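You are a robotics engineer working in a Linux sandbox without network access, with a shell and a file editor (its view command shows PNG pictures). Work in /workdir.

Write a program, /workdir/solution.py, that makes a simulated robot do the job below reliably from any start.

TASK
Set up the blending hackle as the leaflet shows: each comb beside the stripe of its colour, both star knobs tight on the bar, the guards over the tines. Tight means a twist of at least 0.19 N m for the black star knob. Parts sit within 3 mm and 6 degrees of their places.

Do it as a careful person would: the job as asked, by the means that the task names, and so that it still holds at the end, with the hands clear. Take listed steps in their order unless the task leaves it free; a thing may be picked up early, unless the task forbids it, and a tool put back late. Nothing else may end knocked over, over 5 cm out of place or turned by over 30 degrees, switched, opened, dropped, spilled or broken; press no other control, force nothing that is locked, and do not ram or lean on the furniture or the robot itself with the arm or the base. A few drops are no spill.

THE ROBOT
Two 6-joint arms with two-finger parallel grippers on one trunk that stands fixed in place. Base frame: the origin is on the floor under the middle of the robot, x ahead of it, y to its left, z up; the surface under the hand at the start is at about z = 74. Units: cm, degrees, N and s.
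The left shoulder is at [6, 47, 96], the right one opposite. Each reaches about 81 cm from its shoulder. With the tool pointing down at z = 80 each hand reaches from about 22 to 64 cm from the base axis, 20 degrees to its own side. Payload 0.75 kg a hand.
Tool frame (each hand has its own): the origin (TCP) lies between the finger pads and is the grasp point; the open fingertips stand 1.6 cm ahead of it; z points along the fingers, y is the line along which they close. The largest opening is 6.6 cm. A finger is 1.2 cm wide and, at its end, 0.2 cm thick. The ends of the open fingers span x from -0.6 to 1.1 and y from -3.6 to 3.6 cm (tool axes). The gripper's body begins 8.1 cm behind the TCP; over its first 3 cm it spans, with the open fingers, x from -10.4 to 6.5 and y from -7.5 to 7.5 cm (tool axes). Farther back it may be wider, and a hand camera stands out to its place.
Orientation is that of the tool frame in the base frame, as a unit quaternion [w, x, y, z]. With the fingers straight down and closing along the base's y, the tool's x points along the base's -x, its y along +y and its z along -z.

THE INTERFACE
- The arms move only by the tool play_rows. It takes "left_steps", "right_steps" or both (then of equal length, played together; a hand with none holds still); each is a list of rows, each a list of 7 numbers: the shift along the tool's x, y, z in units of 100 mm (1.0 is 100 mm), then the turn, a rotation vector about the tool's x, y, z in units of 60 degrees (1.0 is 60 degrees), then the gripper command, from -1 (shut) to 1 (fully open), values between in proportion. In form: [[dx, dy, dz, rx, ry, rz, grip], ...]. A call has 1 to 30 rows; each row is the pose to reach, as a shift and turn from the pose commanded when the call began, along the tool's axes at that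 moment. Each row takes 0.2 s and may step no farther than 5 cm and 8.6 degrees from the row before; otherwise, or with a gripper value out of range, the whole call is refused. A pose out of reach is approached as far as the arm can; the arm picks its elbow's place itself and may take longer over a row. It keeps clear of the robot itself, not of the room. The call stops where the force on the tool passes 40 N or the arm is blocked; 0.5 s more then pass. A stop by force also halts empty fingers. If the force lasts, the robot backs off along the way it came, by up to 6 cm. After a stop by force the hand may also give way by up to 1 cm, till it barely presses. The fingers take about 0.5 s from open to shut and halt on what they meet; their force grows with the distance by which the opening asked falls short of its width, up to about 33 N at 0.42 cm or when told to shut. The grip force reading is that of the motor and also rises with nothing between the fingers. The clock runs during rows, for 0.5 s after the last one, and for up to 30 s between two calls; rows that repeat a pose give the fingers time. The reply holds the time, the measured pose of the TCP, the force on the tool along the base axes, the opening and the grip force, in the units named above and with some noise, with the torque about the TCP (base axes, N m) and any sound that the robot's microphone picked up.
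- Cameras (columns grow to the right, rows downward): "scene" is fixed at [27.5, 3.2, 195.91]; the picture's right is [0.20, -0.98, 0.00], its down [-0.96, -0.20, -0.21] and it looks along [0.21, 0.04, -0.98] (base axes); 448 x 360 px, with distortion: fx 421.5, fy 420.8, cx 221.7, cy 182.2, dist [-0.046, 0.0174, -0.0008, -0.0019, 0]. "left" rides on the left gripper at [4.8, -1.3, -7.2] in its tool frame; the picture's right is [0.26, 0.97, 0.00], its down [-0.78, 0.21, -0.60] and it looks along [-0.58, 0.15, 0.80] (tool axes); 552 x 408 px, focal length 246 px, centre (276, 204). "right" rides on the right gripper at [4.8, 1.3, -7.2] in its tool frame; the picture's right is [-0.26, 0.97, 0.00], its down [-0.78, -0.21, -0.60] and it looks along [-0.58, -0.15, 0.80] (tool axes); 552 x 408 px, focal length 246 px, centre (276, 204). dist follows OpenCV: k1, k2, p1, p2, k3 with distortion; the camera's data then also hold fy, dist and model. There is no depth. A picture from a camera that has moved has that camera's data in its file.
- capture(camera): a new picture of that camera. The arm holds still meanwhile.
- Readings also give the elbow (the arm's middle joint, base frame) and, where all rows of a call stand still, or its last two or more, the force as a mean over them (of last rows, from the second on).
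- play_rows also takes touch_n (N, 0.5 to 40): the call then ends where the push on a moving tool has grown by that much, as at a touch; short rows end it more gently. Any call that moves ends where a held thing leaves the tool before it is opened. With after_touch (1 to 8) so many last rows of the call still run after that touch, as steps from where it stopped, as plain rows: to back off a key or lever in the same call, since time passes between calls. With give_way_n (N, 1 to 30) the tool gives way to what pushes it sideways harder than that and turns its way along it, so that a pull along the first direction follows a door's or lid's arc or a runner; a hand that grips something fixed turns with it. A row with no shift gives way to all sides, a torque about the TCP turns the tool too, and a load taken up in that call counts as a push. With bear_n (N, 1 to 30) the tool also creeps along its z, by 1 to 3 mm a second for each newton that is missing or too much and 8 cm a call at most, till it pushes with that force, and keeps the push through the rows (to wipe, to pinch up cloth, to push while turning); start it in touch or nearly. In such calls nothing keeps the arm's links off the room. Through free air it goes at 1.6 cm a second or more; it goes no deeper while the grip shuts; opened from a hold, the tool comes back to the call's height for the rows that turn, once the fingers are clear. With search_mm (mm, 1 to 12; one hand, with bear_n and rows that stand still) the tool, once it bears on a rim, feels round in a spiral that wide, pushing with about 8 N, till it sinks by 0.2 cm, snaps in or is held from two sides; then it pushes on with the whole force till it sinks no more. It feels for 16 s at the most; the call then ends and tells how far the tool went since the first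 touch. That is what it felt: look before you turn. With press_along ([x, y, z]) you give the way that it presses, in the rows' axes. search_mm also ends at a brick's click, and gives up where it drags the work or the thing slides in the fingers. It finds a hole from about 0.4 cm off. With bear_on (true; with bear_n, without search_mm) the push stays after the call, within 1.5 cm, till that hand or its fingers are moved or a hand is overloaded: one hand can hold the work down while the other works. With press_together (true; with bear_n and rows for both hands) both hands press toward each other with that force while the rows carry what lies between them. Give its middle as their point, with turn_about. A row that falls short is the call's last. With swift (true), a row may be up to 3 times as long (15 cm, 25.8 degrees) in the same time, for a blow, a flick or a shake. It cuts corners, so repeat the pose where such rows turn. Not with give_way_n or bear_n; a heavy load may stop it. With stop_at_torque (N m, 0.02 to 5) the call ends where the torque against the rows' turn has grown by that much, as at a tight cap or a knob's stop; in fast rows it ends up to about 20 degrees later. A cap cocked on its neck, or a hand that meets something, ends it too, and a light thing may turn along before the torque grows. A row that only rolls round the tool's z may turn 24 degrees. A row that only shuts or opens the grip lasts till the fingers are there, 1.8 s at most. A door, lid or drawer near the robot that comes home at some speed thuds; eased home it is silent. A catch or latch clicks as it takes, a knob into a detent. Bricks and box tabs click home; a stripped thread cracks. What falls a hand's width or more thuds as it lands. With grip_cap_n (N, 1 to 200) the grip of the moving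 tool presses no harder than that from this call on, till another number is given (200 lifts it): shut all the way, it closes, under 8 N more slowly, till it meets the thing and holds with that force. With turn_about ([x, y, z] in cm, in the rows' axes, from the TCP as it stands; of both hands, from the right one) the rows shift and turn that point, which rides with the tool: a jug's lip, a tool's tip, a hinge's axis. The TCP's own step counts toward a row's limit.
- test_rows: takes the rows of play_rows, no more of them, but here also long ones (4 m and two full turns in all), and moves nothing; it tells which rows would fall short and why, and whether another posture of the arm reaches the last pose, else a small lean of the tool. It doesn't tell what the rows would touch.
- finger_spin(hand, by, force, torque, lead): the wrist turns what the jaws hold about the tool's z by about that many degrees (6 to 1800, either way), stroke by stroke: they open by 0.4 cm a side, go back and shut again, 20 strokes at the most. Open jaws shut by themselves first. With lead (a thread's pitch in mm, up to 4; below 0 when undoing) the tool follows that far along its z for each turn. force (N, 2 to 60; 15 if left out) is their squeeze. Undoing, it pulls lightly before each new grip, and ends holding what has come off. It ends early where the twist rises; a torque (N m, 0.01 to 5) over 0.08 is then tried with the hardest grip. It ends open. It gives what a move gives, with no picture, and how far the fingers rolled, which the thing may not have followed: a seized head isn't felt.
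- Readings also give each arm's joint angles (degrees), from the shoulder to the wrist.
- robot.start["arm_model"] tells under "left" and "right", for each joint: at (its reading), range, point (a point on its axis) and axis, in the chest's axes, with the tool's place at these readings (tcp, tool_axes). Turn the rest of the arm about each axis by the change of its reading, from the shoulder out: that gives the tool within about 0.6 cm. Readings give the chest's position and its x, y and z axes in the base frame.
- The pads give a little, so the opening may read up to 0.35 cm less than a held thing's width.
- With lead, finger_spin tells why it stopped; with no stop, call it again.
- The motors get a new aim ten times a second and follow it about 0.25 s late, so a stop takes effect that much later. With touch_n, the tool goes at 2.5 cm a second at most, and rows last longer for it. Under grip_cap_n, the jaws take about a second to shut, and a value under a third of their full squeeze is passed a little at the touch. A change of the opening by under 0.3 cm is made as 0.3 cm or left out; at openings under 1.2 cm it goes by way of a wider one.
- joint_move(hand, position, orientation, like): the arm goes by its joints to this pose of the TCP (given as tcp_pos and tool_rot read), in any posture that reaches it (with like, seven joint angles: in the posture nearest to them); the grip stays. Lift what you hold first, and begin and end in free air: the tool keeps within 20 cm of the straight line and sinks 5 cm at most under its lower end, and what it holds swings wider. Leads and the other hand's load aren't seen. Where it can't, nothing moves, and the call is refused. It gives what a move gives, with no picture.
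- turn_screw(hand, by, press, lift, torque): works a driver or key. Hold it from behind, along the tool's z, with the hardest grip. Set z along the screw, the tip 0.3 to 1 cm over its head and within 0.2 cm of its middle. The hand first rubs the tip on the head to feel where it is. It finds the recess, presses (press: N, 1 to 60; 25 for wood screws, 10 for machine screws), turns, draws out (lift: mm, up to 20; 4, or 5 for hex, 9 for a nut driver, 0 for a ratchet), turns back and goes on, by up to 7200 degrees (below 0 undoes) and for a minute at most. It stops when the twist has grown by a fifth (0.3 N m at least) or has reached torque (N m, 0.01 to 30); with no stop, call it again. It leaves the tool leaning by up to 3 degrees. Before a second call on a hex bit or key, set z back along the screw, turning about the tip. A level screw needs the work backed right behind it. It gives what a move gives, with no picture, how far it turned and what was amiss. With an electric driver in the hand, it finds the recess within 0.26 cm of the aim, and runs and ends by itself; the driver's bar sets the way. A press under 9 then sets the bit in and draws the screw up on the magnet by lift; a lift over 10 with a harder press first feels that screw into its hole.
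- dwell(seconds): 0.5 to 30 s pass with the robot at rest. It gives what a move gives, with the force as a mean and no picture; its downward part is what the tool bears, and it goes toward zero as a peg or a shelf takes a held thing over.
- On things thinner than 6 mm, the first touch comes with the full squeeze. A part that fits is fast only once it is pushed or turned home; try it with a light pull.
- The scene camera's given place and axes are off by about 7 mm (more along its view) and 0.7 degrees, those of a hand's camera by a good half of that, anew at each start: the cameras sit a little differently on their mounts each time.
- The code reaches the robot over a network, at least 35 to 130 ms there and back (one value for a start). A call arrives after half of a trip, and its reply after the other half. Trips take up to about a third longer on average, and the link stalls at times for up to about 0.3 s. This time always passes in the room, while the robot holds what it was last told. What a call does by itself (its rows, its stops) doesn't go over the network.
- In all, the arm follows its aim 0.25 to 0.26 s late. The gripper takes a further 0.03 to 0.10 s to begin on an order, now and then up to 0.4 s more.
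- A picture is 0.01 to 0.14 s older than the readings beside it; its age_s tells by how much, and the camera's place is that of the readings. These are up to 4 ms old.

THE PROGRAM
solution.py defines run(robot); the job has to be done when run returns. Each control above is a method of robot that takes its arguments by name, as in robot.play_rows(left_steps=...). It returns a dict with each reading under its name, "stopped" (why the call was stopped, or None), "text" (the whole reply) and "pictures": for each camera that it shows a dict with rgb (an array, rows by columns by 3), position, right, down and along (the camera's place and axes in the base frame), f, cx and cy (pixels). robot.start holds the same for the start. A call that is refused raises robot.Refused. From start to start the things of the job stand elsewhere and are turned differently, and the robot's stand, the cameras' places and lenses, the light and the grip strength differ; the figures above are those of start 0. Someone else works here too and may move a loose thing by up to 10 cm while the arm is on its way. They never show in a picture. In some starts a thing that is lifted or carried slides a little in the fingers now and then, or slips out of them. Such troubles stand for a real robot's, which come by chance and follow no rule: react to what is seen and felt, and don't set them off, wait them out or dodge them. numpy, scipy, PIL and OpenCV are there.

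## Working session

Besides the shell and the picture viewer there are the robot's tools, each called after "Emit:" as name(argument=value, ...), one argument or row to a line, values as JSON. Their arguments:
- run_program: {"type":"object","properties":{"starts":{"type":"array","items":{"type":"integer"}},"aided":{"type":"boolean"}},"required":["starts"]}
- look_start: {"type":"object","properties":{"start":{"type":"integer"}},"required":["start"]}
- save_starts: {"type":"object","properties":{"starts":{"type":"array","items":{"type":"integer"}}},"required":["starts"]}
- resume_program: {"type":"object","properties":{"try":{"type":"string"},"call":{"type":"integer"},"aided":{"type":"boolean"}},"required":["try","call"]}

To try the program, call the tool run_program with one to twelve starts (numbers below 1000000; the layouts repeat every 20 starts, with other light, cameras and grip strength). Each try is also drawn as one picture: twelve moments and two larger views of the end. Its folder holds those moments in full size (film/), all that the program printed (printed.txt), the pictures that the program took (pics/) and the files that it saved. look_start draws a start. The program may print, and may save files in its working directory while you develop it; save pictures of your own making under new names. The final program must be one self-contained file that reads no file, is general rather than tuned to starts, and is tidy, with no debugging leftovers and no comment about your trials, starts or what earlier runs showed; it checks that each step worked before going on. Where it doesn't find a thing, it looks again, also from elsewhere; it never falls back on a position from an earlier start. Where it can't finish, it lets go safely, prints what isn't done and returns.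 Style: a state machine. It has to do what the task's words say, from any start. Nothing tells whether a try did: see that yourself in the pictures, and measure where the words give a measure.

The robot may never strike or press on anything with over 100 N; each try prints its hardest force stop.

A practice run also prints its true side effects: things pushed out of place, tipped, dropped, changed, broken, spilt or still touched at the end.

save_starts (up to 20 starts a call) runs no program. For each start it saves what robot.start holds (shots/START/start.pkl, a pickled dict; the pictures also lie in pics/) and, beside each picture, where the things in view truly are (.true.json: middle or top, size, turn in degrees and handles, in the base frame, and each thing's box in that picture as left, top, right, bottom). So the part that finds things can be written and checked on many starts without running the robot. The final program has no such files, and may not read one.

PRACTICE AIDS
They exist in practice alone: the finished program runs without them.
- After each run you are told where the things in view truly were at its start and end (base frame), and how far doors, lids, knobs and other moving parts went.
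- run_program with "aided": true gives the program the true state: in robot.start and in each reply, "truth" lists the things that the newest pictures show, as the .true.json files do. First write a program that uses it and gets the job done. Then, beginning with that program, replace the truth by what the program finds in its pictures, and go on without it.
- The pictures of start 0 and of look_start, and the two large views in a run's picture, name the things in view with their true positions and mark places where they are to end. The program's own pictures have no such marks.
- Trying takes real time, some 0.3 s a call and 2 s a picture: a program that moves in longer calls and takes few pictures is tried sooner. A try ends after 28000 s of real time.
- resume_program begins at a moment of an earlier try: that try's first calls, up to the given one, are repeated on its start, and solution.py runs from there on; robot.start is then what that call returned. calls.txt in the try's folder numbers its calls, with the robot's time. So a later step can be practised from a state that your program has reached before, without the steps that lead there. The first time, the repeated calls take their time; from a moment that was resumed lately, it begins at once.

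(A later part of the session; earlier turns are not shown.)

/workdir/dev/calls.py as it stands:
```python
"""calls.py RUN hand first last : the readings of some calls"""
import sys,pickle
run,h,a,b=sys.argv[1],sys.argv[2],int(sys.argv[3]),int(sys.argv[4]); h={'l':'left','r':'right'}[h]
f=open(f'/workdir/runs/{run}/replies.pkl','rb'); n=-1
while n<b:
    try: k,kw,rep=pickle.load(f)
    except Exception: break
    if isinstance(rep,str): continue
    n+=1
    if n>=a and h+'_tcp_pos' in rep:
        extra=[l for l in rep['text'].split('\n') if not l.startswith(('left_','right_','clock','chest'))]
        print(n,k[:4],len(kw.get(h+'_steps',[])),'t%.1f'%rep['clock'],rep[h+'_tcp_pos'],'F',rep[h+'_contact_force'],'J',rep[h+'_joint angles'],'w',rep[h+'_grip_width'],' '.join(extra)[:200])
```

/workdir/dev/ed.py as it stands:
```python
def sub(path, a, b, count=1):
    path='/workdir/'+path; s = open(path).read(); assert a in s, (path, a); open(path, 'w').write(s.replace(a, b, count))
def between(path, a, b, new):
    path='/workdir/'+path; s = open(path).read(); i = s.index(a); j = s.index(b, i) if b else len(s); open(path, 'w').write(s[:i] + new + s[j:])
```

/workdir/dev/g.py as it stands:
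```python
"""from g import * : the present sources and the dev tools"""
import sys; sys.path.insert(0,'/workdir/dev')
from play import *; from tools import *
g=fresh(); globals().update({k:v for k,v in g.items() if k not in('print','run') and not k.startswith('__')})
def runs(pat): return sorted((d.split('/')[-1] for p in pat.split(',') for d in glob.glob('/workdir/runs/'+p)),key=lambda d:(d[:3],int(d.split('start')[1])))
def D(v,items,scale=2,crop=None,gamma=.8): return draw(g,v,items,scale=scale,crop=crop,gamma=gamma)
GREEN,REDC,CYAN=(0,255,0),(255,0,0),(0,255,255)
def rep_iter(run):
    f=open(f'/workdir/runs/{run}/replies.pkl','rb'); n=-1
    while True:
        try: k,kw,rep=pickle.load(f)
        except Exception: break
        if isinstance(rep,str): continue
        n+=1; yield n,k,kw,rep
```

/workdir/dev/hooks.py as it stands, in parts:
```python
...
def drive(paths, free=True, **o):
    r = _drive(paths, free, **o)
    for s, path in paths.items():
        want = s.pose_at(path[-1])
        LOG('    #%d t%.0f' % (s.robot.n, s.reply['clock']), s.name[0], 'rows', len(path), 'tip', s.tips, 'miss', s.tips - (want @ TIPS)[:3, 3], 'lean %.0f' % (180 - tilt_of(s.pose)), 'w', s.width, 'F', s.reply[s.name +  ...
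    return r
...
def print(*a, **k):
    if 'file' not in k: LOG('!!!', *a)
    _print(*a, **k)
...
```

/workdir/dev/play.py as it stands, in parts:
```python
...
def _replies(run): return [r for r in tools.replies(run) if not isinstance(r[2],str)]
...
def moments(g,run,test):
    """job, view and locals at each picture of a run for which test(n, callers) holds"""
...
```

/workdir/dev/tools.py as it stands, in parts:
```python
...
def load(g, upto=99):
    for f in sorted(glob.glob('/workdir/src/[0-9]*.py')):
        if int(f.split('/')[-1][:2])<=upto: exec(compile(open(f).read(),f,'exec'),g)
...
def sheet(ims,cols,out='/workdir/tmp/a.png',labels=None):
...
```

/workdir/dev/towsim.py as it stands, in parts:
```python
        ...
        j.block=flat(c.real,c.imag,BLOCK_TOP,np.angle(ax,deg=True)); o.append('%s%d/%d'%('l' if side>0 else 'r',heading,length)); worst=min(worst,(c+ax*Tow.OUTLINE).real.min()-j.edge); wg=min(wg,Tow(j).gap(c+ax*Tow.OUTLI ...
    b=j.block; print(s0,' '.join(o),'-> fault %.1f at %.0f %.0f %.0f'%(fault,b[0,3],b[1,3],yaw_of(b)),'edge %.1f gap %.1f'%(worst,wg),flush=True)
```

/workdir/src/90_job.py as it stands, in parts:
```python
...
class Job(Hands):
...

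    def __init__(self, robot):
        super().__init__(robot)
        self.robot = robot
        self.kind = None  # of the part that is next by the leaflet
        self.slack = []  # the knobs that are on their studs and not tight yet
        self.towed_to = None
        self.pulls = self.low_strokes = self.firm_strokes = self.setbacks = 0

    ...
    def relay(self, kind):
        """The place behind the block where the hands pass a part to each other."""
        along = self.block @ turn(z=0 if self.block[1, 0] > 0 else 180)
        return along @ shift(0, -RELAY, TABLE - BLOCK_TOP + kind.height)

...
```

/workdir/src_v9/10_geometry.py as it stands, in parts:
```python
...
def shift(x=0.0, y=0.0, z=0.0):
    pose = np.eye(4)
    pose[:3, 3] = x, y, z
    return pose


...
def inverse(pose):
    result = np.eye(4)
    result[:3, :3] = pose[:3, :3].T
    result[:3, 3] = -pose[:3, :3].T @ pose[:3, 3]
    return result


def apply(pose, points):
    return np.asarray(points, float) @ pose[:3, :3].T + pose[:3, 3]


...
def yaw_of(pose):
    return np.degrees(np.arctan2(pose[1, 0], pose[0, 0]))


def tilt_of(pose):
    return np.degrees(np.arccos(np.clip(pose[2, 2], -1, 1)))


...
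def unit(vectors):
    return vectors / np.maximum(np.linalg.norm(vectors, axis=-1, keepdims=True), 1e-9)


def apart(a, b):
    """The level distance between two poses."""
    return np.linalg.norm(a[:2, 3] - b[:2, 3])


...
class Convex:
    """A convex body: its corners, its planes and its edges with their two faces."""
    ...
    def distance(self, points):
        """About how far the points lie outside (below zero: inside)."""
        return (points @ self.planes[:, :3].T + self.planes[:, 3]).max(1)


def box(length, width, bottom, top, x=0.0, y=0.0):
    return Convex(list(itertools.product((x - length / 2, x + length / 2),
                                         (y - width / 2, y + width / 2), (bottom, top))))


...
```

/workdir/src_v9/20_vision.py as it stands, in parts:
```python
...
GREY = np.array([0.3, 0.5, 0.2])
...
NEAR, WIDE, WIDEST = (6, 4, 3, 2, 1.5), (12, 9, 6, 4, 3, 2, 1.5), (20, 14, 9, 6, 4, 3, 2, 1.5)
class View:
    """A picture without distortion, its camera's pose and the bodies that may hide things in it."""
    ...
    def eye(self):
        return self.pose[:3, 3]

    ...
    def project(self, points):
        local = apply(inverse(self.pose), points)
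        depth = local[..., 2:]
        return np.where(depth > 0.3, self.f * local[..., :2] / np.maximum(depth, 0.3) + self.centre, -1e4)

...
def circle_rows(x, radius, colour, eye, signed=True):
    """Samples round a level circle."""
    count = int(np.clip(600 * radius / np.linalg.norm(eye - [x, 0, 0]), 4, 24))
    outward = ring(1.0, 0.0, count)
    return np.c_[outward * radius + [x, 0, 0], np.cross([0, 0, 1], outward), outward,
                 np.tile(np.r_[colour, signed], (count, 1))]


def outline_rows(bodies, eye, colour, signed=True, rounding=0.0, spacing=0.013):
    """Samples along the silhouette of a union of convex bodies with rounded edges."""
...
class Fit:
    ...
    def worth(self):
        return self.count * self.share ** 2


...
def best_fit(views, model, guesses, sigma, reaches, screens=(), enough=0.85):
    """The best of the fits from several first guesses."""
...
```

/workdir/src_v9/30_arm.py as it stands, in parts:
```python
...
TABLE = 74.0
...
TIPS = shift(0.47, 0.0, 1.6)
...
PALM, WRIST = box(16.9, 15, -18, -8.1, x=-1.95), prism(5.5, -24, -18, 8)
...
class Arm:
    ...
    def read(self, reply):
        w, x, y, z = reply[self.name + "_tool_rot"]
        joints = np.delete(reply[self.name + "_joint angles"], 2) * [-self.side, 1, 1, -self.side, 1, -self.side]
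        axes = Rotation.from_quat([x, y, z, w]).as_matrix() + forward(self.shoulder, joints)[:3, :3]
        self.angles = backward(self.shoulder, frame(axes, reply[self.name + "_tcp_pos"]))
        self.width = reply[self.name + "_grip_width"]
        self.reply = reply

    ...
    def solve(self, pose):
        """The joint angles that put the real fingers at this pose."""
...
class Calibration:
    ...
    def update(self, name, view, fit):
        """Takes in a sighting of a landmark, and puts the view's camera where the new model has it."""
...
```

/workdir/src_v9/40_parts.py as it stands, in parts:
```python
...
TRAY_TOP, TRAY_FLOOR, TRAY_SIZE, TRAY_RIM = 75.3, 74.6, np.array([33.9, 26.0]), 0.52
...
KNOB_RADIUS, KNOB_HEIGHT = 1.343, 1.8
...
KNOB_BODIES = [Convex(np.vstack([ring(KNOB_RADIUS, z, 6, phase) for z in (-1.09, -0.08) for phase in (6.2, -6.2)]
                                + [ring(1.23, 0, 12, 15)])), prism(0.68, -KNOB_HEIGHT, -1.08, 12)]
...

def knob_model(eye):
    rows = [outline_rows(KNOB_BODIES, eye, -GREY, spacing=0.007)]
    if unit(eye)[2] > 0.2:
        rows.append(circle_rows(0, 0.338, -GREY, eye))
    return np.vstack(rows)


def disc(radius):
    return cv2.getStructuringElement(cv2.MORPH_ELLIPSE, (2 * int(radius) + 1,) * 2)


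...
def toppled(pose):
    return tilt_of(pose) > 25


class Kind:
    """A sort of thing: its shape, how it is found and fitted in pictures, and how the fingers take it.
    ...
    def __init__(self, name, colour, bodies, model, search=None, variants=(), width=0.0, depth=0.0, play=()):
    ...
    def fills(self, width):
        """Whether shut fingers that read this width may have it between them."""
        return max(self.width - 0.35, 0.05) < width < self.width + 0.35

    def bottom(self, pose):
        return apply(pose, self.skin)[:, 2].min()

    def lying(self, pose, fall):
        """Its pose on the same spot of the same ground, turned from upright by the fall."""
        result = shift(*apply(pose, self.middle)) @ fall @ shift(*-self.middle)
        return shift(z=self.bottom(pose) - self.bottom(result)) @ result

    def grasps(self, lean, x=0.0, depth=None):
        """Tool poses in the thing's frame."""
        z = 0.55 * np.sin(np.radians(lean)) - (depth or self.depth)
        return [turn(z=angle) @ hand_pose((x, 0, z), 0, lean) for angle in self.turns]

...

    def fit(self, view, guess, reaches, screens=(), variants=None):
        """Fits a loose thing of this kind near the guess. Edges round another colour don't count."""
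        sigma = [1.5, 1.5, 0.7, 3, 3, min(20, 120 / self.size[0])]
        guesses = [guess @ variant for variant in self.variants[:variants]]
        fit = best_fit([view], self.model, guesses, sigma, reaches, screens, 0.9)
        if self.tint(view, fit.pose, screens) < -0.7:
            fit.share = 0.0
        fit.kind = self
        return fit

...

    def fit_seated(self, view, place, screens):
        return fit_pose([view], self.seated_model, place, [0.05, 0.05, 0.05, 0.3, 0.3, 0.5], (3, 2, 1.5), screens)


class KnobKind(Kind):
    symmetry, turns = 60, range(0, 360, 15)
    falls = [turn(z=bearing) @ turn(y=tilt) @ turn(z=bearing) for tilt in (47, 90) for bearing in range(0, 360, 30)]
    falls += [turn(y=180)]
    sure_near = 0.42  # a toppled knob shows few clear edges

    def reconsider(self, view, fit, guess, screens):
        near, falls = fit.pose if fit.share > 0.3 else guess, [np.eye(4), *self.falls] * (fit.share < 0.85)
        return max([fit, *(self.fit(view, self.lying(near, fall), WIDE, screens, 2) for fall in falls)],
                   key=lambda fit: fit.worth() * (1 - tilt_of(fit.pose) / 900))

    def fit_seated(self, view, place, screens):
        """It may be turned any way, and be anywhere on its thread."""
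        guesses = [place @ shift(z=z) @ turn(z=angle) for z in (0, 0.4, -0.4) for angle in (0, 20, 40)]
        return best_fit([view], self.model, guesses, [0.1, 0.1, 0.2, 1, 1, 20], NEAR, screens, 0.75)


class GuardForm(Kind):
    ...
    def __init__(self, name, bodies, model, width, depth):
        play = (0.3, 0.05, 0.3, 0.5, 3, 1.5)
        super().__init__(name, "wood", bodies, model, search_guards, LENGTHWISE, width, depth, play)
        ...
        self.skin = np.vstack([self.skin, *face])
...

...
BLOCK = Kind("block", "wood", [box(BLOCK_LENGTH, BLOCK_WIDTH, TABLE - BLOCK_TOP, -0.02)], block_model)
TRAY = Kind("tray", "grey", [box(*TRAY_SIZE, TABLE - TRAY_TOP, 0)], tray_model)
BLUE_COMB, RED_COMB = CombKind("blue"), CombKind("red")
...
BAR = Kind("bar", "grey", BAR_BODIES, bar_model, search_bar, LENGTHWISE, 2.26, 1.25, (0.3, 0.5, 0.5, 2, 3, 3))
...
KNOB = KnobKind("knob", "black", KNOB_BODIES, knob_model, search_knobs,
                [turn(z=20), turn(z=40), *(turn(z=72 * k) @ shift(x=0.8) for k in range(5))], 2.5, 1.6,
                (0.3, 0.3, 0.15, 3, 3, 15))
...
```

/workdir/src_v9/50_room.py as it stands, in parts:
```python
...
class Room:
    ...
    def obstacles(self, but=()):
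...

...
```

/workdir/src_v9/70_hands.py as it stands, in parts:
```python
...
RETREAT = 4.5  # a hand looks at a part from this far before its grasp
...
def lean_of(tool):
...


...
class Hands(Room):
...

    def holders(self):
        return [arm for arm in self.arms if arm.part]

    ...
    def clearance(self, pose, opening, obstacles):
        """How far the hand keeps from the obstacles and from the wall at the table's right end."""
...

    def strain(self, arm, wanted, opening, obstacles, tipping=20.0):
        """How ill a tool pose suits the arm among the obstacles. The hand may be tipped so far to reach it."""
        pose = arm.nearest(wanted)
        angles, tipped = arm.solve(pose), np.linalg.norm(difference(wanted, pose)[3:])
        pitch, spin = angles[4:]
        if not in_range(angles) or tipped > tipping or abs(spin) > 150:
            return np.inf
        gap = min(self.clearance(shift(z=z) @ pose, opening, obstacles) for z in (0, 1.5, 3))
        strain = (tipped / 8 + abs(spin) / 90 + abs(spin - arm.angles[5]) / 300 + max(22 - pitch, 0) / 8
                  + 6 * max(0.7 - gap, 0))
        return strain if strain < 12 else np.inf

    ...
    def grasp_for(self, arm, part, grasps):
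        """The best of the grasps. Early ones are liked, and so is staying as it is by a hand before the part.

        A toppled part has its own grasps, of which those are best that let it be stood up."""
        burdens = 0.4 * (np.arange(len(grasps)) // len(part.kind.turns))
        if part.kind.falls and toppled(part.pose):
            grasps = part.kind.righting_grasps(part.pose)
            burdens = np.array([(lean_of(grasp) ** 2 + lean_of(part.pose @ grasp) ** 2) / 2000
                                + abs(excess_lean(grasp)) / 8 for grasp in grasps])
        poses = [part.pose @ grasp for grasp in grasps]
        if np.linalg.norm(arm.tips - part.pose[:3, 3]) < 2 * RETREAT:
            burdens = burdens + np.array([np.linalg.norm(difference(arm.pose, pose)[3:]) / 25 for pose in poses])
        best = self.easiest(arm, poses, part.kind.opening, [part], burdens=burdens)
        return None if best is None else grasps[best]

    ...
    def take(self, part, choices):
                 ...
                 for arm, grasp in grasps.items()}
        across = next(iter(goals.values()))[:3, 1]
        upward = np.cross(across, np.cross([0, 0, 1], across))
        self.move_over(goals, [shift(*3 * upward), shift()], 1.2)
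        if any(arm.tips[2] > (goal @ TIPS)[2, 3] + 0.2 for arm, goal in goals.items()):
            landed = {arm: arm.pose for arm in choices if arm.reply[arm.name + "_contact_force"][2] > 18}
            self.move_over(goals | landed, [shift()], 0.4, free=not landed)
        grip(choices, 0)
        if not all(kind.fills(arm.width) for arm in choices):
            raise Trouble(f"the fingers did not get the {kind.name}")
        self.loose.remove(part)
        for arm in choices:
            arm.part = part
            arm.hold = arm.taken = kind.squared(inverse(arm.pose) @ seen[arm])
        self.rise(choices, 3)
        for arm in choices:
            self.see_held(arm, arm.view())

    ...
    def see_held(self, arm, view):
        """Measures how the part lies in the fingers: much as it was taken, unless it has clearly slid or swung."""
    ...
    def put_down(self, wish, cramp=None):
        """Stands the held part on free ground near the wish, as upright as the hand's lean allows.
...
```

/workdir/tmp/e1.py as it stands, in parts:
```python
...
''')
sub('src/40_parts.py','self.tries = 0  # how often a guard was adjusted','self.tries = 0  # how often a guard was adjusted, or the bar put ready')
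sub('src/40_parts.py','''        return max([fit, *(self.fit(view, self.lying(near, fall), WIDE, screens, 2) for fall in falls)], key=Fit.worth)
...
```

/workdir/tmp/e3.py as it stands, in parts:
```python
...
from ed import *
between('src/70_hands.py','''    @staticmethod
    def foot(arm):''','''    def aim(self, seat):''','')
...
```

```bash
cd /workdir && cat > tmp/k7.py <<'EOF'
import sys; sys.path.insert(0,'/workdir/dev')
from g import *
data=pickle.load(open('tmp/knobs.pkl','rb'))
def mk(colour,signed):
    def model(eye):
        rows = [outline_rows(KNOB_BODIES, eye, np.array(colour,float), signed, spacing=0.007)]
        if unit(eye)[2] > 0.2: rows.append(circle_rows(0, 0.338, -GREY, eye))
        return np.vstack(rows)
    return model
V={'grey':(-GREY,True),'green':((0,-1,0),True),'g1.25':((.25,-1.25,.25),True),'g1.5':((.5,-1.5,.5),True),'unsigned':(GREY,False)}
R={k:[] for k in V}; names=[]
for run,n,d,scr,pose,tray in data:
    if toppled(pose): continue
    v=View.__new__(View); vars(v).update(d); v.rgb=v.rgb.astype('f4'); v.screens=[(q,[Convex(c) for c in B]) for q,B in scr]
    names.append(f'{run[:3]}_{run[-3:]}#{n}')
    for k,a in V.items():
        KNOB.model=mk(*a); f=KNOB.fit(v,pose,WIDEST)
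        R[k].append((f.share,KNOB.bottom(f.pose)-(TRAY_FLOOR if tray else TABLE),tilt_of(f.pose)))
for k in V:
    a=np.array(R[k]); print(k,'share pct',np.percentile(a[:,0],[2,5,10,25,50]),'dz',np.percentile(a[:,1],[2,10,50,90,98]))
low=np.argsort([r[0] for r in R['grey']])[:28]
for i in low: print(names[i],' | '.join('%.2f %5.2f'%R[k][i][:2] for k in V))
EOF
timeout 560 python tmp/k7.py
```

```text
grey share pct [0.19 0.37 0.58 0.78 0.91] dz [-0.18 -0.08  0.05  0.22  0.32]
green share pct [0.16 0.35 0.58 0.78 0.91] dz [-0.18 -0.08  0.05  0.23  0.46]
g1.25 share pct [0.15 0.35 0.56 0.77 0.9 ] dz [-0.2  -0.09  0.05  0.22  0.41]
g1.5 share pct [0.16 0.33 0.53 0.75 0.87] dz [-0.21 -0.09  0.05  0.22  0.42]
unsigned share pct [0.23 0.49 0.71 0.86 0.93] dz [-0.18 -0.08  0.05  0.23  0.65]
040_413#33 0.00  0.19 | 0.00  0.19 | 0.00  0.19 | 0.00  0.19 | 0.00  0.36
042_510#35 0.00  0.46 | 0.00  0.46 | 0.00  0.46 | 0.00  0.46 | 0.05  0.78
040_409#33 0.15 -0.05 | 0.13 -0.06 | 0.13 -0.08 | 0.13 -0.06 | 0.13 -0.06
041_507#32 0.17  0.09 | 0.12  0.24 | 0.10  0.04 | 0.09  0.19 | 0.20  0.69
041_510#516 0.31  0.08 | 0.29  0.31 | 0.32  0.08 | 0.32  0.09 | 0.49  0.07
041_510#19 0.34  0.28 | 0.35  0.29 | 0.35  0.28 | 0.32  0.29 | 0.48  0.28
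040_413#555 0.34  0.12 | 0.34  0.12 | 0.33  0.12 | 0.33  0.11 | 0.39 -0.26
042_510#19 0.34  0.22 | 0.34  0.16 | 0.34  0.21 | 0.32  0.20 | 0.49  0.23
041_510#42 0.37  0.20 | 0.33  0.91 | 0.36  0.21 | 0.33  0.19 | 0.52  0.16
041_510#543 0.38  0.09 | 0.37  0.13 | 0.26 -0.11 | 0.33  0.10 | 0.41  0.09
042_613#583 0.38 -0.67 | 0.38 -0.68 | 0.38 -0.67 | 0.35 -0.67 | 0.40  0.97
042_616#499 0.38  0.63 | 0.42  0.67 | 0.42  0.66 | 0.38  0.60 | 0.49  0.78
040_416#515 0.54 -0.29 | 0.54 -0.28 | 0.54 -0.28 | 0.53 -0.30 | 0.55 -0.28
041_514#352 0.56  0.06 | 0.57  0.03 | 0.56  0.05 | 0.48  0.08 | 0.74  0.09
042_613#781 0.56  0.32 | 0.57  0.59 | 0.54  0.47 | 0.53  0.20 | 0.75  0.00
041_504#496 0.57 -0.27 | 0.58 -0.22 | 0.57 -0.20 | 0.57 -0.17 | 0.58 -0.12
042_613#753 0.58  0.19 | 0.57  0.22 | 0.54  0.25 | 0.46  0.43 | 0.71  0.05
042_613#697 0.59  0.21 | 0.59  0.21 | 0.57  0.20 | 0.56  0.33 | 0.70  0.18
040_407#670 0.59 -0.02 | 0.59 -0.01 | 0.57 -0.02 | 0.45 -0.04 | 0.78 -0.01
042_613#613 0.61  0.12 | 0.65  0.21 | 0.59  0.10 | 0.54  0.02 | 0.72  0.03
042_613#669 0.62  0.20 | 0.62  0.20 | 0.62  0.21 | 0.57  0.17 | 0.73  0.15
042_507#578 0.64  0.04 | 0.64  0.04 | 0.64  0.04 | 0.58  0.04 | 0.88 -0.04
042_613#641 0.65  0.17 | 0.63  0.17 | 0.62  0.19 | 0.61  0.21 | 0.69  0.19
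040_409#566 0.65 -0.14 | 0.65 -0.14 | 0.60 -0.14 | 0.54 -0.15 | 0.75 -0.18
042_613#19 0.65 -0.02 | 0.65 -0.05 | 0.60 -0.01 | 0.56 -0.03 | 0.72 -0.08
042_613#725 0.65  0.03 | 0.68  0.02 | 0.65  0.02 | 0.60  0.02 | 0.73  0.04
041_505#509 0.66  0.10 | 0.68  0.10 | 0.66  0.10 | 0.63  0.10 | 0.91  0.12
040_413#19 0.68  0.18 | 0.68  0.18 | 0.66  0.18 | 0.62  0.19 | 0.82  0.19
```

```bash
cd /workdir && cat > tmp/k8.py <<'EOF'
import sys; sys.path.insert(0,'/workdir/dev')
from g import *
data=pickle.load(open('tmp/knobs.pkl','rb'))
def mk(signed,under):
    def model(eye):
        rows = [outline_rows(KNOB_BODIES, eye, -GREY, signed, spacing=0.007)]
        if unit(eye)[2] > 0.2: rows.append(circle_rows(0, 0.338, -GREY, eye))
        if under and unit(eye+[0,0,KNOB_HEIGHT])[2] < -0.2: rows.append(circle_rows(0, 0.338, -GREY, eye) - KNOB_HEIGHT*np.eye(13)[2])
        return np.vstack(rows)
    return model
base=KNOB.model; res={}
signed=sys.argv[1]=='s'
for run,n,d,scr,pose,tray in data:
    v=View.__new__(View); vars(v).update(d); v.rgb=v.rgb.astype('f4'); v.screens=[(q,[Convex(c) for c in B]) for q,B in scr]
    KNOB.model=base; f=KNOB.fit(v,pose,WIDEST)
    if f.share>0.7 and not toppled(pose): continue
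    KNOB.model=mk(signed,True)
    near=f.pose if f.share>0.3 else pose
    fits=[KNOB.fit(v,KNOB.lying(near,fall),WIDE,(),2) for fall in [np.eye(4),*KNOB.falls]]
    res[run,n]=[(q.pose,q.share,q.count) for q in [f,*fits]]
pickle.dump(res,open(f'tmp/k8{sys.argv[1]}.pkl','wb'))
EOF
(timeout 560 python tmp/k8.py s & timeout 560 python tmp/k8.py u; wait); cat > tmp/k9.py <<'EOF'
import sys; sys.path.insert(0,'/workdir/dev')
from g import *
data={(d[0],d[1]):d for d in pickle.load(open('tmp/knobs.pkl','rb'))}
S,U=(pickle.load(open(f'tmp/k8{k}.pkl','rb')) for k in 'su'); ims=[]; labs=[]
for key in S:
    run,n,d,scr,pose,tray=data[key]; gr=TRAY_FLOOR if tray else TABLE; line=f'{run[:3]}_{run[-3:]}#{n}'.ljust(12); best=[]
    for R in (S,U):
        F=sorted(R[key],key=lambda f:-f[2]*f[1]**2*(1-tilt_of(f[0])/900)); b=F[0]; best.append(b[0])
        other=next((f for f in F if np.degrees(np.arccos(np.clip(f[0][:3,2]@b[0][:3,2],-1,1)))>25),b)
        line+=' | %.2f t%3.0f dz%5.2f (%.2f t%3.0f)'%(b[1],tilt_of(b[0]),KNOB.bottom(b[0])-gr,other[1],tilt_of(other[0]))
    print(line)
    v=View.__new__(View); vars(v).update(d); v.rgb=v.rgb.astype('f4'); v.screens=[]; c=v.project(apply(best[1],KNOB.middle))
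    ims.append(D(v,[(best[0],knob_model,GREEN),(best[1],knob_model,REDC)],scale=2.6,crop=(c[0],c[1],84,84),gamma=.6)); labs.append(line[:12])
sheet(ims,8,labels=labs)
EOF
python tmp/k9.py
```

```text
040_405#584  | 0.69 t  0 dz-0.03 (0.53 t 90) | 0.85 t  1 dz-0.03 (0.68 t179)
040_407#670  | 0.60 t  1 dz-0.01 (0.45 t179) | 0.75 t  1 dz-0.01 (0.56 t179)
040_409#33   | 0.15 t  0 dz-0.05 (0.00 t 47) | 0.15 t  0 dz-0.05 (0.00 t 47)
040_409#566  | 0.68 t  1 dz-0.14 (0.46 t 91) | 0.74 t  3 dz-0.21 (0.55 t 47)
040_413#19   | 0.68 t  1 dz 0.18 (0.47 t 47) | 0.81 t  1 dz 0.20 (0.53 t 46)
040_413#33   | 0.00 t  0 dz 0.19 (0.00 t 47) | 0.01 t 90 dz 0.27 (0.01 t 90)
040_413#555  | 0.81 t 44 dz 0.13 (0.47 t 91) | 0.84 t 44 dz 0.13 (0.48 t 91)
040_413#557  | 0.77 t 45 dz 0.19 (0.48 t 46) | 0.88 t 45 dz 0.21 (0.55 t 47)
040_416#515  | 0.86 t 44 dz 0.01 (0.55 t 48) | 0.86 t 44 dz 0.01 (0.55 t 48)
040_416#517  | 0.96 t 43 dz-0.13 (0.62 t 47) | 0.96 t 43 dz-0.13 (0.62 t 47)
041_504#496  | 0.86 t 92 dz-0.19 (0.60 t 48) | 0.83 t 92 dz-0.20 (0.61 t179)
041_504#498  | 0.80 t 91 dz 0.47 (0.60 t 88) | 0.82 t 90 dz 0.47 (0.64 t 88)
041_504#511  | 0.76 t  0 dz 0.12 (0.55 t 89) | 0.88 t  0 dz 0.09 (0.66 t 47)
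041_505#509  | 0.66 t  0 dz 0.11 (0.50 t177) | 0.89 t  0 dz 0.12 (0.66 t180)
041_507#32   | 0.17 t  0 dz 0.09 (0.18 t 90) | 0.28 t 89 dz 0.14 (0.17 t  0)
041_510#19   | 0.46 t 46 dz-0.08 (0.42 t177) | 0.61 t 45 dz 0.10 (0.54 t 45)
041_510#42   | 0.51 t 46 dz-0.15 (0.44 t 91) | 0.64 t177 dz 0.85 (0.62 t 46)
041_510#516  | 0.47 t 47 dz-0.12 (0.39 t 90) | 0.69 t 45 dz 0.06 (0.56 t 47)
041_510#543  | 0.66 t 47 dz 0.26 (0.38 t  1) | 0.64 t 45 dz-0.18 (0.39 t  1)
041_510#545  | 0.64 t 47 dz 0.44 (0.47 t 45) | 0.66 t 46 dz 0.40 (0.54 t 45)
041_514#35   | 0.87 t  1 dz 0.05 (0.85 t179) | 0.87 t  1 dz 0.04 (0.85 t179)
041_514#37   | 0.94 t  1 dz 0.03 (0.94 t179) | 0.94 t  1 dz 0.03 (0.94 t179)
041_514#39   | 0.85 t  1 dz-0.20 (0.58 t 46) | 0.82 t  1 dz-0.18 (0.56 t 45)
041_514#352  | 0.58 t  0 dz 0.11 (0.41 t 90) | 0.72 t  0 dz 0.10 (0.62 t179)
042_507#578  | 0.64 t  2 dz 0.04 (0.44 t 48) | 0.88 t  1 dz-0.03 (0.69 t177)
042_510#19   | 0.47 t 47 dz-0.12 (0.38 t 48) | 0.63 t 46 dz-0.02 (0.60 t177)
042_510#21   | 0.46 t 46 dz 0.50 (0.40 t 90) | 0.77 t 46 dz 0.26 (0.55 t 47)
042_510#35   | 0.00 t  0 dz 0.46 (0.00 t 47) | 0.00 t  0 dz 0.46 (0.00 t 47)
042_612#498  | 0.69 t  0 dz 0.01 (0.52 t179) | 0.74 t  0 dz-0.05 (0.61 t 47)
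042_613#19   | 0.67 t  2 dz-0.05 (0.44 t 48) | 0.71 t  0 dz 0.13 (0.49 t 48)
042_613#583  | 0.67 t 46 dz-0.13 (0.44 t 47) | 0.64 t 45 dz 0.12 (0.49 t 89)
042_613#585  | 0.53 t 45 dz 0.94 (0.51 t 48) | 0.82 t 46 dz 0.22 (0.57 t 47)
042_613#613  | 0.61 t  1 dz 0.13 (0.49 t 90) | 0.71 t  0 dz 0.07 (0.51 t 90)
042_613#641  | 0.65 t  2 dz 0.17 (0.50 t 90) | 0.65 t  2 dz 0.21 (0.56 t179)
042_613#669  | 0.62 t  2 dz 0.20 (0.52 t178) | 0.73 t  2 dz 0.19 (0.63 t178)
042_613#697  | 0.59 t  1 dz 0.21 (0.42 t 47) | 0.72 t  1 dz 0.14 (0.46 t 89)
042_613#725  | 0.65 t  1 dz 0.03 (0.53 t 47) | 0.65 t  1 dz 0.03 (0.61 t180)
042_613#753  | 0.58 t  1 dz 0.19 (0.49 t177) | 0.68 t  1 dz 0.07 (0.51 t177)
042_613#781  | 0.56 t  1 dz 0.32 (0.52 t177) | 0.71 t  1 dz 0.00 (0.52 t 90)
042_613#783  | 0.67 t  2 dz-0.03 (0.52 t177) | 0.85 t  1 dz-0.03 (0.66 t179)
042_616#499  | 0.86 t 44 dz 0.23 (0.49 t 90) | 0.91 t 44 dz 0.20 (0.53 t  3)
042_616#501  | 0.94 t 44 dz 0.32 (0.54 t  3) | 0.95 t 44 dz 0.30 (0.58 t 46)
```

View /workdir/tmp/a.png

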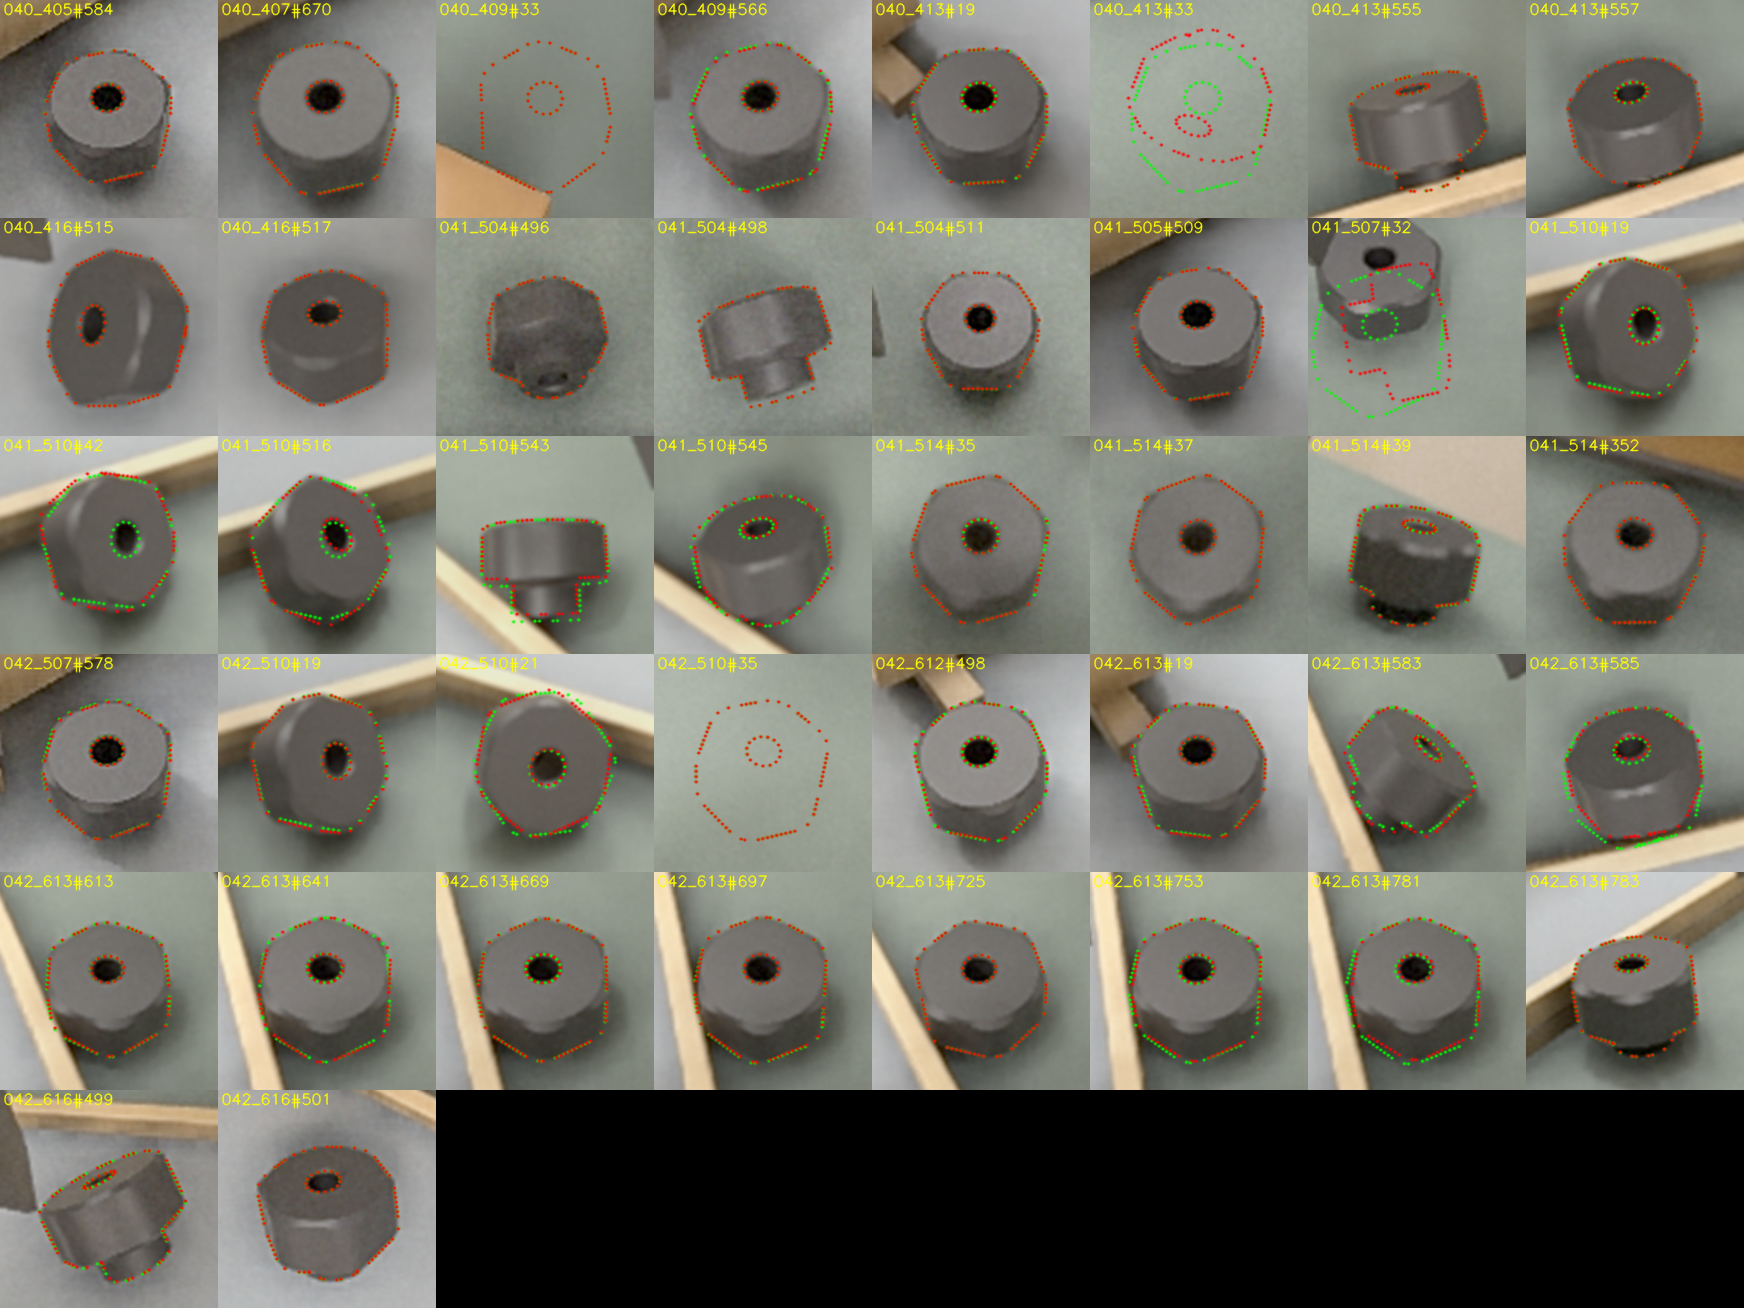

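```bash
cd /workdir && cat > tmp/e4.py <<'EOF'
import sys; sys.path.insert(0,'/workdir/dev')
from ed import *
between('src/40_parts.py','def knob_model(eye):','def disc(radius):','''def knob_model(eye, dark=True):
    rows = [outline_rows(KNOB_BODIES, eye, -GREY, dark, spacing=0.007)]
    if abs(unit(eye)[2]) > 0.2:
        rows.append(circle_rows(0, 0.338, -GREY, eye) - KNOB_HEIGHT * (eye[2] < 0) * np.eye(13)[2])
    return np.vstack(rows)


def shiny_knob_model(eye):
    """From close by, a face that mirrors the light may be as bright as the ground."""
    return knob_model(eye, dark=False)


''')
sub('src/40_parts.py','def fit(self, view, guess, reaches, screens=(), variants=None):','def fit(self, view, guess, reaches, screens=(), variants=None, model=None):')
sub('src/40_parts.py','fit = best_fit([view], self.model, guesses, sigma, reaches, screens, 0.9)','fit = best_fit([view], model or self.model, guesses, sigma, reaches, screens, 0.9)')
between('src/40_parts.py','''        return max([fit, *(self.fit(view, self.lying''','''    def fit_seated(self, view, place, screens):
        """It may be turned''','''        fits = [self.fit(view, self.lying(near, fall), WIDE, screens, 2, shiny_knob_model) for fall in falls]
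        return max([fit, *fits], key=lambda fit: fit.worth() * (1 - tilt_of(fit.pose) / 600))

''')
sub('src/40_parts.py','sure_near = 0.42','sure_near = 0.45')
sub('src/40_parts.py','''TRAY = Kind("tray", "grey", [box(*TRAY_SIZE, TABLE - TRAY_TOP, 0)], tray_model)''','''TRAY = Kind("tray", "grey", [box(*TRAY_SIZE - inset, TABLE - TRAY_TOP, 0) for inset in (0, 2 * TRAY_RIM)], tray_model)''')
sub('src/70_hands.py','''        gap = min(self.clearance(shift(z=z) @ pose, opening, obstacles) for z in (0, 1.5, 3))
''','''        gap = min(self.clearance(shift(z=z) @ pose, max(opening - shut, 0), obstacles)
                  for z, shut in ((0, 1.4), (0, 0), (1.5, 0), (3, 0)))
''')
sub('src/70_hands.py','''    def holders(self):''','''    def __init__(self, robot):
        super().__init__(robot)
        self.failures = []  # the tool poses in which the fingers did not get a part

    def holders(self):''')
sub('src/70_hands.py','''        """The best of the grasps. Early ones are liked, and so is staying as it is by a hand before the part.

        A toppled part has its own grasps, of which those are best that let it be stood up."""''','''        """The best of the grasps. Early ones are liked, and so is staying as it is by a hand before the part.

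        Those like one that failed are not. Of a toppled part's own grasps those are best that let it be stood up."""''')
sub('src/70_hands.py','''        if np.linalg.norm(arm.tips - part.pose[:3, 3]) < 2 * RETREAT:
''','''        for failure in self.failures:
            burdens = burdens + [3 * (apart(pose, failure) < 2 and abs(pose[:3, 1] @ failure[:3, 1]) > 0.85)
                                 for pose in poses]
        if np.linalg.norm(arm.tips - part.pose[:3, 3]) < 2 * RETREAT:
''')
sub('src/70_hands.py','''        if not all(kind.fills(arm.width) for arm in choices):
''','''        if not all(kind.fills(arm.width) for arm in choices):
            self.failures += [arm.pose for arm in choices]
''')
EOF
python tmp/e4.py && ./build.sh final; grep -n "BAR #310" -A 28 runs/042_start608/log.txt | sed 's/  */ /g' | cut -c1-170; python dev/calls.py 042_start608 r 319 325 | cut -c1-150;python dev/calls.py 042_start608 r 365 368 | cut -c1-150
```

```text
492:=== BAR #310 t516 real 628
493- #311 t520 l rows 15 tip [ 28.99 35.01 105.87] miss [-0.01 0.01 -0.13] lean 10 w 6.6 F [5.3, -3.3, 2.1] 
494- #312 t524 r rows 17 tip [ 50.01 -54.74 78.35] miss [-0.1 0.03 -0.05] lean 24 w 3.99 F [0.4, 0.4, 3.7] 
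495- sight #313r share 1.00 n 81 bar [ 51.36 -54.34 75.2 ] yaw 0 tilt 1 off [-0.6 0.41 -0.12 0.37 0.12 0.12]
496-!!! bar: the fingers can't get at the bar
497-=== CHOOSE #313 t524 real 634
498- askew 
499-=== BAR #313 t524 real 634
500- #314 t527 r rows 10 tip [ 49.77 -54.41 78.42] miss [-0.04 -0.03 0.05] lean 20 w 3.99 F [0.3, 0.5, 4.1] 
501- sight #315r share 0.98 n 84 bar [ 51.61 -54.39 75.06] yaw 0 tilt 1 off [ 0.25 -0.05 -0.14 0.15 -0.1 0.07]
502- #316 grip r 3.7 -> 3.7 0.0
503- #317 t530 r rows 7 tip [ 51.15 -54.29 74.08] miss [-0.46 0.08 -0.15] lean 20 w 3.7 F [-7.5, 1.3, 8.0] 
504- #318 grip r 0.0 -> 2.24 23.1
505- #319 t532 r rows 5 tip [ 51.17 -54.41 76.63] miss [-0.04 0. -0.45] lean 19 w 2.24 F [1.4, -0.9, -8.6] 
506- see_held #320r share 0.96 n 74 bar moved [ 0.14 -0.07 -0.12 -0.53 -0.45 0.35]
507-!!! bar: something is in the right hand's way
508-=== RECOVER #323 t543 real 654
509- #325 t551 r rows 33 tip [ 51.27 -53.86 76.38] miss [0.21 0.44 0.67] lean 20 w 2.24 F [1.2, 0.1, 2.0] 
510- see_held #326r share 0.91 n 69 bar moved [ 0.09 -0.06 -0.11 -0.27 -0.46 0.36]
511- #327 t553 r rows 6 tip [ 51.08 -54.23 74.09] miss [-0.04 0.07 0.04] lean 19 w 2.24 F [-7.4, 1.1, 5.2] push [ 2.98 -0.55 -1.49] twist 0.10
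512- #328 grip r 3.7 -> 3.63 0.0
513- #329 t557 r rows 5 tip [ 51.11 -54.06 77.52] miss [-0.01 -0.01 -0.07] lean 19 w 3.66 F [1.7, -1.0, -7.3] 
514-=== SURVEY #329 t557 real 667
515- #330 t561 r rows 17 tip [ 29.05 -34.86 105.95] miss [ 0.05 0.14 -0.05] lean 10 w 3.66 F [6.8, 3.0, 1.0] 
516- #331 t562 l rows 5 tip [ 32.34 33.53 103.11] miss [-0.29 0.12 -0.16] lean 10 w 6.6 F [-4.2, 3.1, -2.4] 
517- #331 t562 r rows 5 tip [ 32.39 -33.5 103.13] miss [-0.25 -0.09 -0.14] lean 10 w 6.57 F [-4.8, -3.0, -2.3] 
518- see_tray #332l share 1.00 n 257 [51.74 28.41 75.34] yaw -5 tilt 0 surprise -1
519- see_tray #333r share 0.82 n 226 [ 56.37 -32.77 75.49] yaw -2 tilt 0 surprise -1
520- #334 t566 l rows 15 tip [ 45.55 50.42 101.22] miss [-0.09 0.01 -0.05] lean 0 w 6.6 F [-9.4, -0.4, -3.3] 
319 play 5 t532.5 [50.61, -55.25, 78.28] F [1.4, -0.9, -8.6] J [-12.6, 28.0, 0.0, 110.4, 11.9, 24.3, -20.9] w 2.24 right joints allow a turn about the
321 play 30 t539.6 [49.89, -3.36, 83.14] F [0.5, 1.0, 2.1] J [39.7, 57.9, 0.0, 41.6, 17.0, 71.0, -60.7] w 2.24 right joints allow a turn about the too
322 play 5 t541.1 [50.72, -3.32, 79.1] F [0.9, -2.1, 14.5] J [39.1, 62.6, 0.0, 40.1, 18.1, 67.4, -61.0] w 2.24 right joints allow a turn about the too
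323 play 7 t543.1 [49.61, -3.53, 82.8] F [3.7, 3.1, -7.7] J [39.7, 59.6, 0.0, 38.7, 17.0, 74.2, -59.7] w 2.24 right joints allow a turn about the tool
324 play 30 t549.7 [50.78, -54.86, 79.24] F [0.7, -0.4, 1.4] J [-13.4, 26.8, 0.0, 110.5, 18.2, 25.5, -26.4] w 2.24 right joints allow a turn about the
325 play 3 t550.9 [50.72, -54.76, 78.04] F [1.2, 0.1, 2.0] J [-13.3, 28.4, 0.0, 110.9, 19.6, 23.6, -27.8] w 2.24 right joints allow a turn about the t
366 play 30 t630.7 [49.77, -2.57, 85.53] F [1.1, 0.8, 2.0] J [39.9, 56.3, 0.0, 40.6, 18.2, 71.8, -61.1] w 2.24 right joints allow a turn about the too
367 play 6 t632.6 [50.81, -2.61, 79.47] F [-6.8, -8.0, 17.2] J [39.2, 62.1, 0.0, 40.9, 19.7, 65.5, -62.4] w 2.24 right joints allow a turn about the t
368 play 7 t634.6 [49.48, -2.89, 83.25] F [13.8, 10.6, -6.0] J [39.8, 57.6, 0.0, 42.0, 18.6, 70.6, -61.6] w 2.24 right joints allow a turn about the t
```

```bash
cd /workdir && cat > tmp/b5.py <<'EOF'
import sys; sys.path.insert(0,'/workdir/dev')
from g import *
from play import _replies
run='042_start608'
for n,stop in ((320,322),(365,367),(408,410),(453,455),(537,None)):
  for j,v,loc in moments(g,run,lambda k,c:k==n):
    a=v.arm
    if not a.part: print(n,'nothing',v.chain); continue
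    j.see_held(a,v); ob=j.obstacles()
    if stop: a.read(_replies(run)[stop][2])
    bar=a.pose@a.hold
    print(n,'block',j.block[:3,3],'%.0f'%yaw_of(j.block),'tips',a.tips,'lean %.0f'%lean_of(a.pose),'ends',apply(bar,[[13.6,0,-1.2],[-13.6,0,-1.2]]).ravel(),'hold',apply(inverse(a.hold),TIPS[:3,3]))
    for name,place,bodies in (('palm',a.pose,[PALM]),('wrist',a.pose,[WRIST]),('bar',bar,BAR.bodies)):
        d=bodies[0].distance(apply(inverse(place),ob)); print('    ',name,'%.1f'%d.min(),ob[d.argmin()],apply(inverse(place),ob[d.argmin()]))
    got=[]; j.set_down=lambda goal: got.append(goal(a)); j.put_down(j.relay(BAR)); print('    goal tips',(got[0]@TIPS)[:3,3],'lean %.0f'%lean_of(got[0]),'gap %.1f'%j.clearance(got[0],3.66,ob),a.solve(got[0]))
EOF
python tmp/b5.py; grep -n "BAR #530" -A 22 runs/042_start608/log.txt | sed 's/  */ /g' | cut -c1-150; ls runs/042_start608/film
```

```text
320 block [40.32 -2.81 77.6 ] -83 tips [49.99 -2.21 77.41] lean 20 ends [ 48.59  11.87  77.22  51.43 -15.18  76.93] hold [-0.55  0.08 -0.85]
     palm 0.0 [ 43.25 -11.12  85.6 ] [ 5.42  7.5  -8.92]
     wrist 9.0 [ 39.59 -11.6   85.61] [ 5.53 11.2  -9.01]
     bar 2.9 [51.79 15.11 75.3 ] [16.47 -3.48 -3.21]
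    goal tips [49.03 -2.01 74.35] lean 19 gap -0.6 [ 39.72  65.23  40.74  18.55  65.59 -62.37]
365 block [40.32 -2.82 77.6 ] -83 tips [50.12 -1.38 77.89] lean 22 ends [ 51.47 -15.1   77.35  48.77  11.96  77.65] hold [-0.2   0.02 -0.81]
     palm 0.1 [ 43.24 -11.12  85.6 ] [ 5.87  7.64 -9.09]
     wrist 8.8 [ 39.58 -11.61  85.61] [ 5.92 11.33 -9.23]
     bar 3.0 [52.33 15.4  75.3 ] [-16.64   3.83  -3.67]
    goal tips [49.04 -1.27 74.39] lean 21 gap -0.6 [ 39.73  65.19  41.43  20.47  63.76 -64.24]
408 block [40.31 -2.79 77.6 ] -83 tips [49.63 -1.84 77.56] lean 20 ends [ 51.03 -15.07  76.92  48.32  11.99  77.15] hold [ 0.29 -0.07 -0.68]
     palm -0.3 [ 43.24 -11.1   85.6 ] [ 5.76  7.22 -8.94]
     wrist 9.0 [ 39.57 -11.58  85.61] [ 5.88 10.92 -9.  ]
     bar 3.1 [51.62 15.47 75.3 ] [-16.72   3.62  -3.11]
    goal tips [49.   -1.73 74.52] lean 20 gap -0.6 [ 39.78  65.03  41.05  18.96  65.24 -62.78]
453 block [40.3  -2.81 77.6 ] -83 tips [49.75 -1.88 77.61] lean 20 ends [ 51.15 -15.14  77.05  48.45  11.92  77.32] hold [ 0.26 -0.07 -0.77]
     palm -0.1 [ 43.22 -11.12  85.6 ] [ 5.71  7.36 -8.89]
     wrist 9.0 [ 39.55 -11.6   85.61] [ 5.82 11.06 -8.96]
     bar 3.0 [52.31 15.39 75.3 ] [-16.64   4.15  -3.3 ]
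    goal tips [48.98 -1.73 74.43] lean 20 gap -0.6 [ 39.74  65.2   40.89  19.19  65.3  -62.92]
537 block [40.27 -2.83 77.6 ] -83 tips [ 50.68 -53.65  76.5 ] lean 20 ends [ 64.6  -53.64  75.98  37.4  -53.81  76.24] hold [-0.32  0.08 -0.81]
     palm 6.9 [ 38.82 -45.09  75.3 ] [12.    8.63 -1.22]
     wrist 16.8 [ 38.82 -45.09  75.3 ] [12.    8.63 -1.22]
     bar 6.1 [ 70.62 -46.34  75.3 ] [19.68  7.27 -1.77]
    goal tips [50.95 -3.81 74.39] lean 20 gap 1.2 [ 36.88  65.9   39.61  19.75  66.58 -65.89]
935:=== BAR #530 t948 real 984
936- #531 t960 r rows 22 tip [ 49.65 -53.59 78.69] miss [0.03 0.15 0.13] lean 20 w 3.99 F [0.9, -0.1, 3.5] 
937- sight #532r share 0.99 n 83 bar [ 51.06 -53.73 74.94] yaw 1 tilt 0 off [-0.09 -0. -0.46 0.08 -0.23 0.13]
938- #533 grip r 3.7 -> 3.7 0.1
939- #534 t963 r rows 7 tip [ 50.8 -53.61 74.14] miss [-0.26 0.12 -0.06] lean 20 w 3.7 F [-5.1, 0.6, 4.7] 
940- #535 grip r 0.0 -> 2.24 22.7
941- #536 t966 r rows 5 tip [ 50.68 -53.65 76.5 ] miss [-0.21 -0.06 -0.59] lean 20 w 2.24 F [0.9, -0.4, -9.5] 
942- see_held #537r share 0.95 n 75 bar moved [ 0.15 -0.07 -0.04 -0.48 0.22 0.03]
943- #539 t974 r rows 34 tip [50.87 -4.07 75.98] miss [-0.08 -0.27 0.09] lean 20 w 2.24 F [-12.1, -9.2, 1.7] 
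944- see_held #540r share 0.96 n 77 bar moved [0. 0. 0. 0. 0. 0.]
945- #541 t975 r rows 4 tip [51.12 -4.3 74.86] miss [ 0.13 -0.01 0.17] lean 20 w 2.24 F [-4.6, -3.5, 0.7] push [-1.74 -1.47 4.75] twist 0.02
946- #542 grip r 3.7 -> 3.66 0.1
947- #543 t979 r rows 5 tip [51.42 -4.27 78.42] miss [0.29 0.06 0.08] lean 20 w 3.66 F [8.6, 7.3, -6.4] 
948-=== CHOOSE #543 t979 real 1006
949- askew 
950-=== BAR #543 t979 real 1006
951- #544 t983 r rows 12 tip [ 52.67 -15.69 78.87] miss [ 0.05 -0.02 0.45] lean 21 w 3.96 F [1.2, 0.0, 2.7] 
952- #544 t983 l rows 18 tip [49.44 8.65 78.32] miss [-0.11 -0.06 0.05] lean 22 w 3.99 F [-0.3, -0.1, 3.1] 
953- sight #545r share 0.98 n 170 bar [51.07 -4.02 75.12] yaw 97 tilt 1 off [-0.52 0.12 -0.1 -0.87 -0.44 -0.22]
954- sight #546l share 0.90 n 140 bar [51.06 -4.18 75.15] yaw 97 tilt 0 off [-0.68 0.15 -0.06 0.24 -0.05 -0.47]
955- #547 grip r 3.7 -> 3.66 0.1
956- #547 grip l 3.7 -> 3.7 0.1
957- #548 t987 r rows 7 tip [ 52.31 -14.53 74.37] miss [-0.07 0.01 0.1 ] lean 22 w 3.66 F [-7.9, -4.7, 3.5] 
00_0s.png
01_68s.png
02_135s.png
03_217s.png
04_339s.png
05_527s.png
06_811s.png
07_1012s.png
08_1247s.png
09_1537s.png
10_1898s.png
11_2272s.png
```

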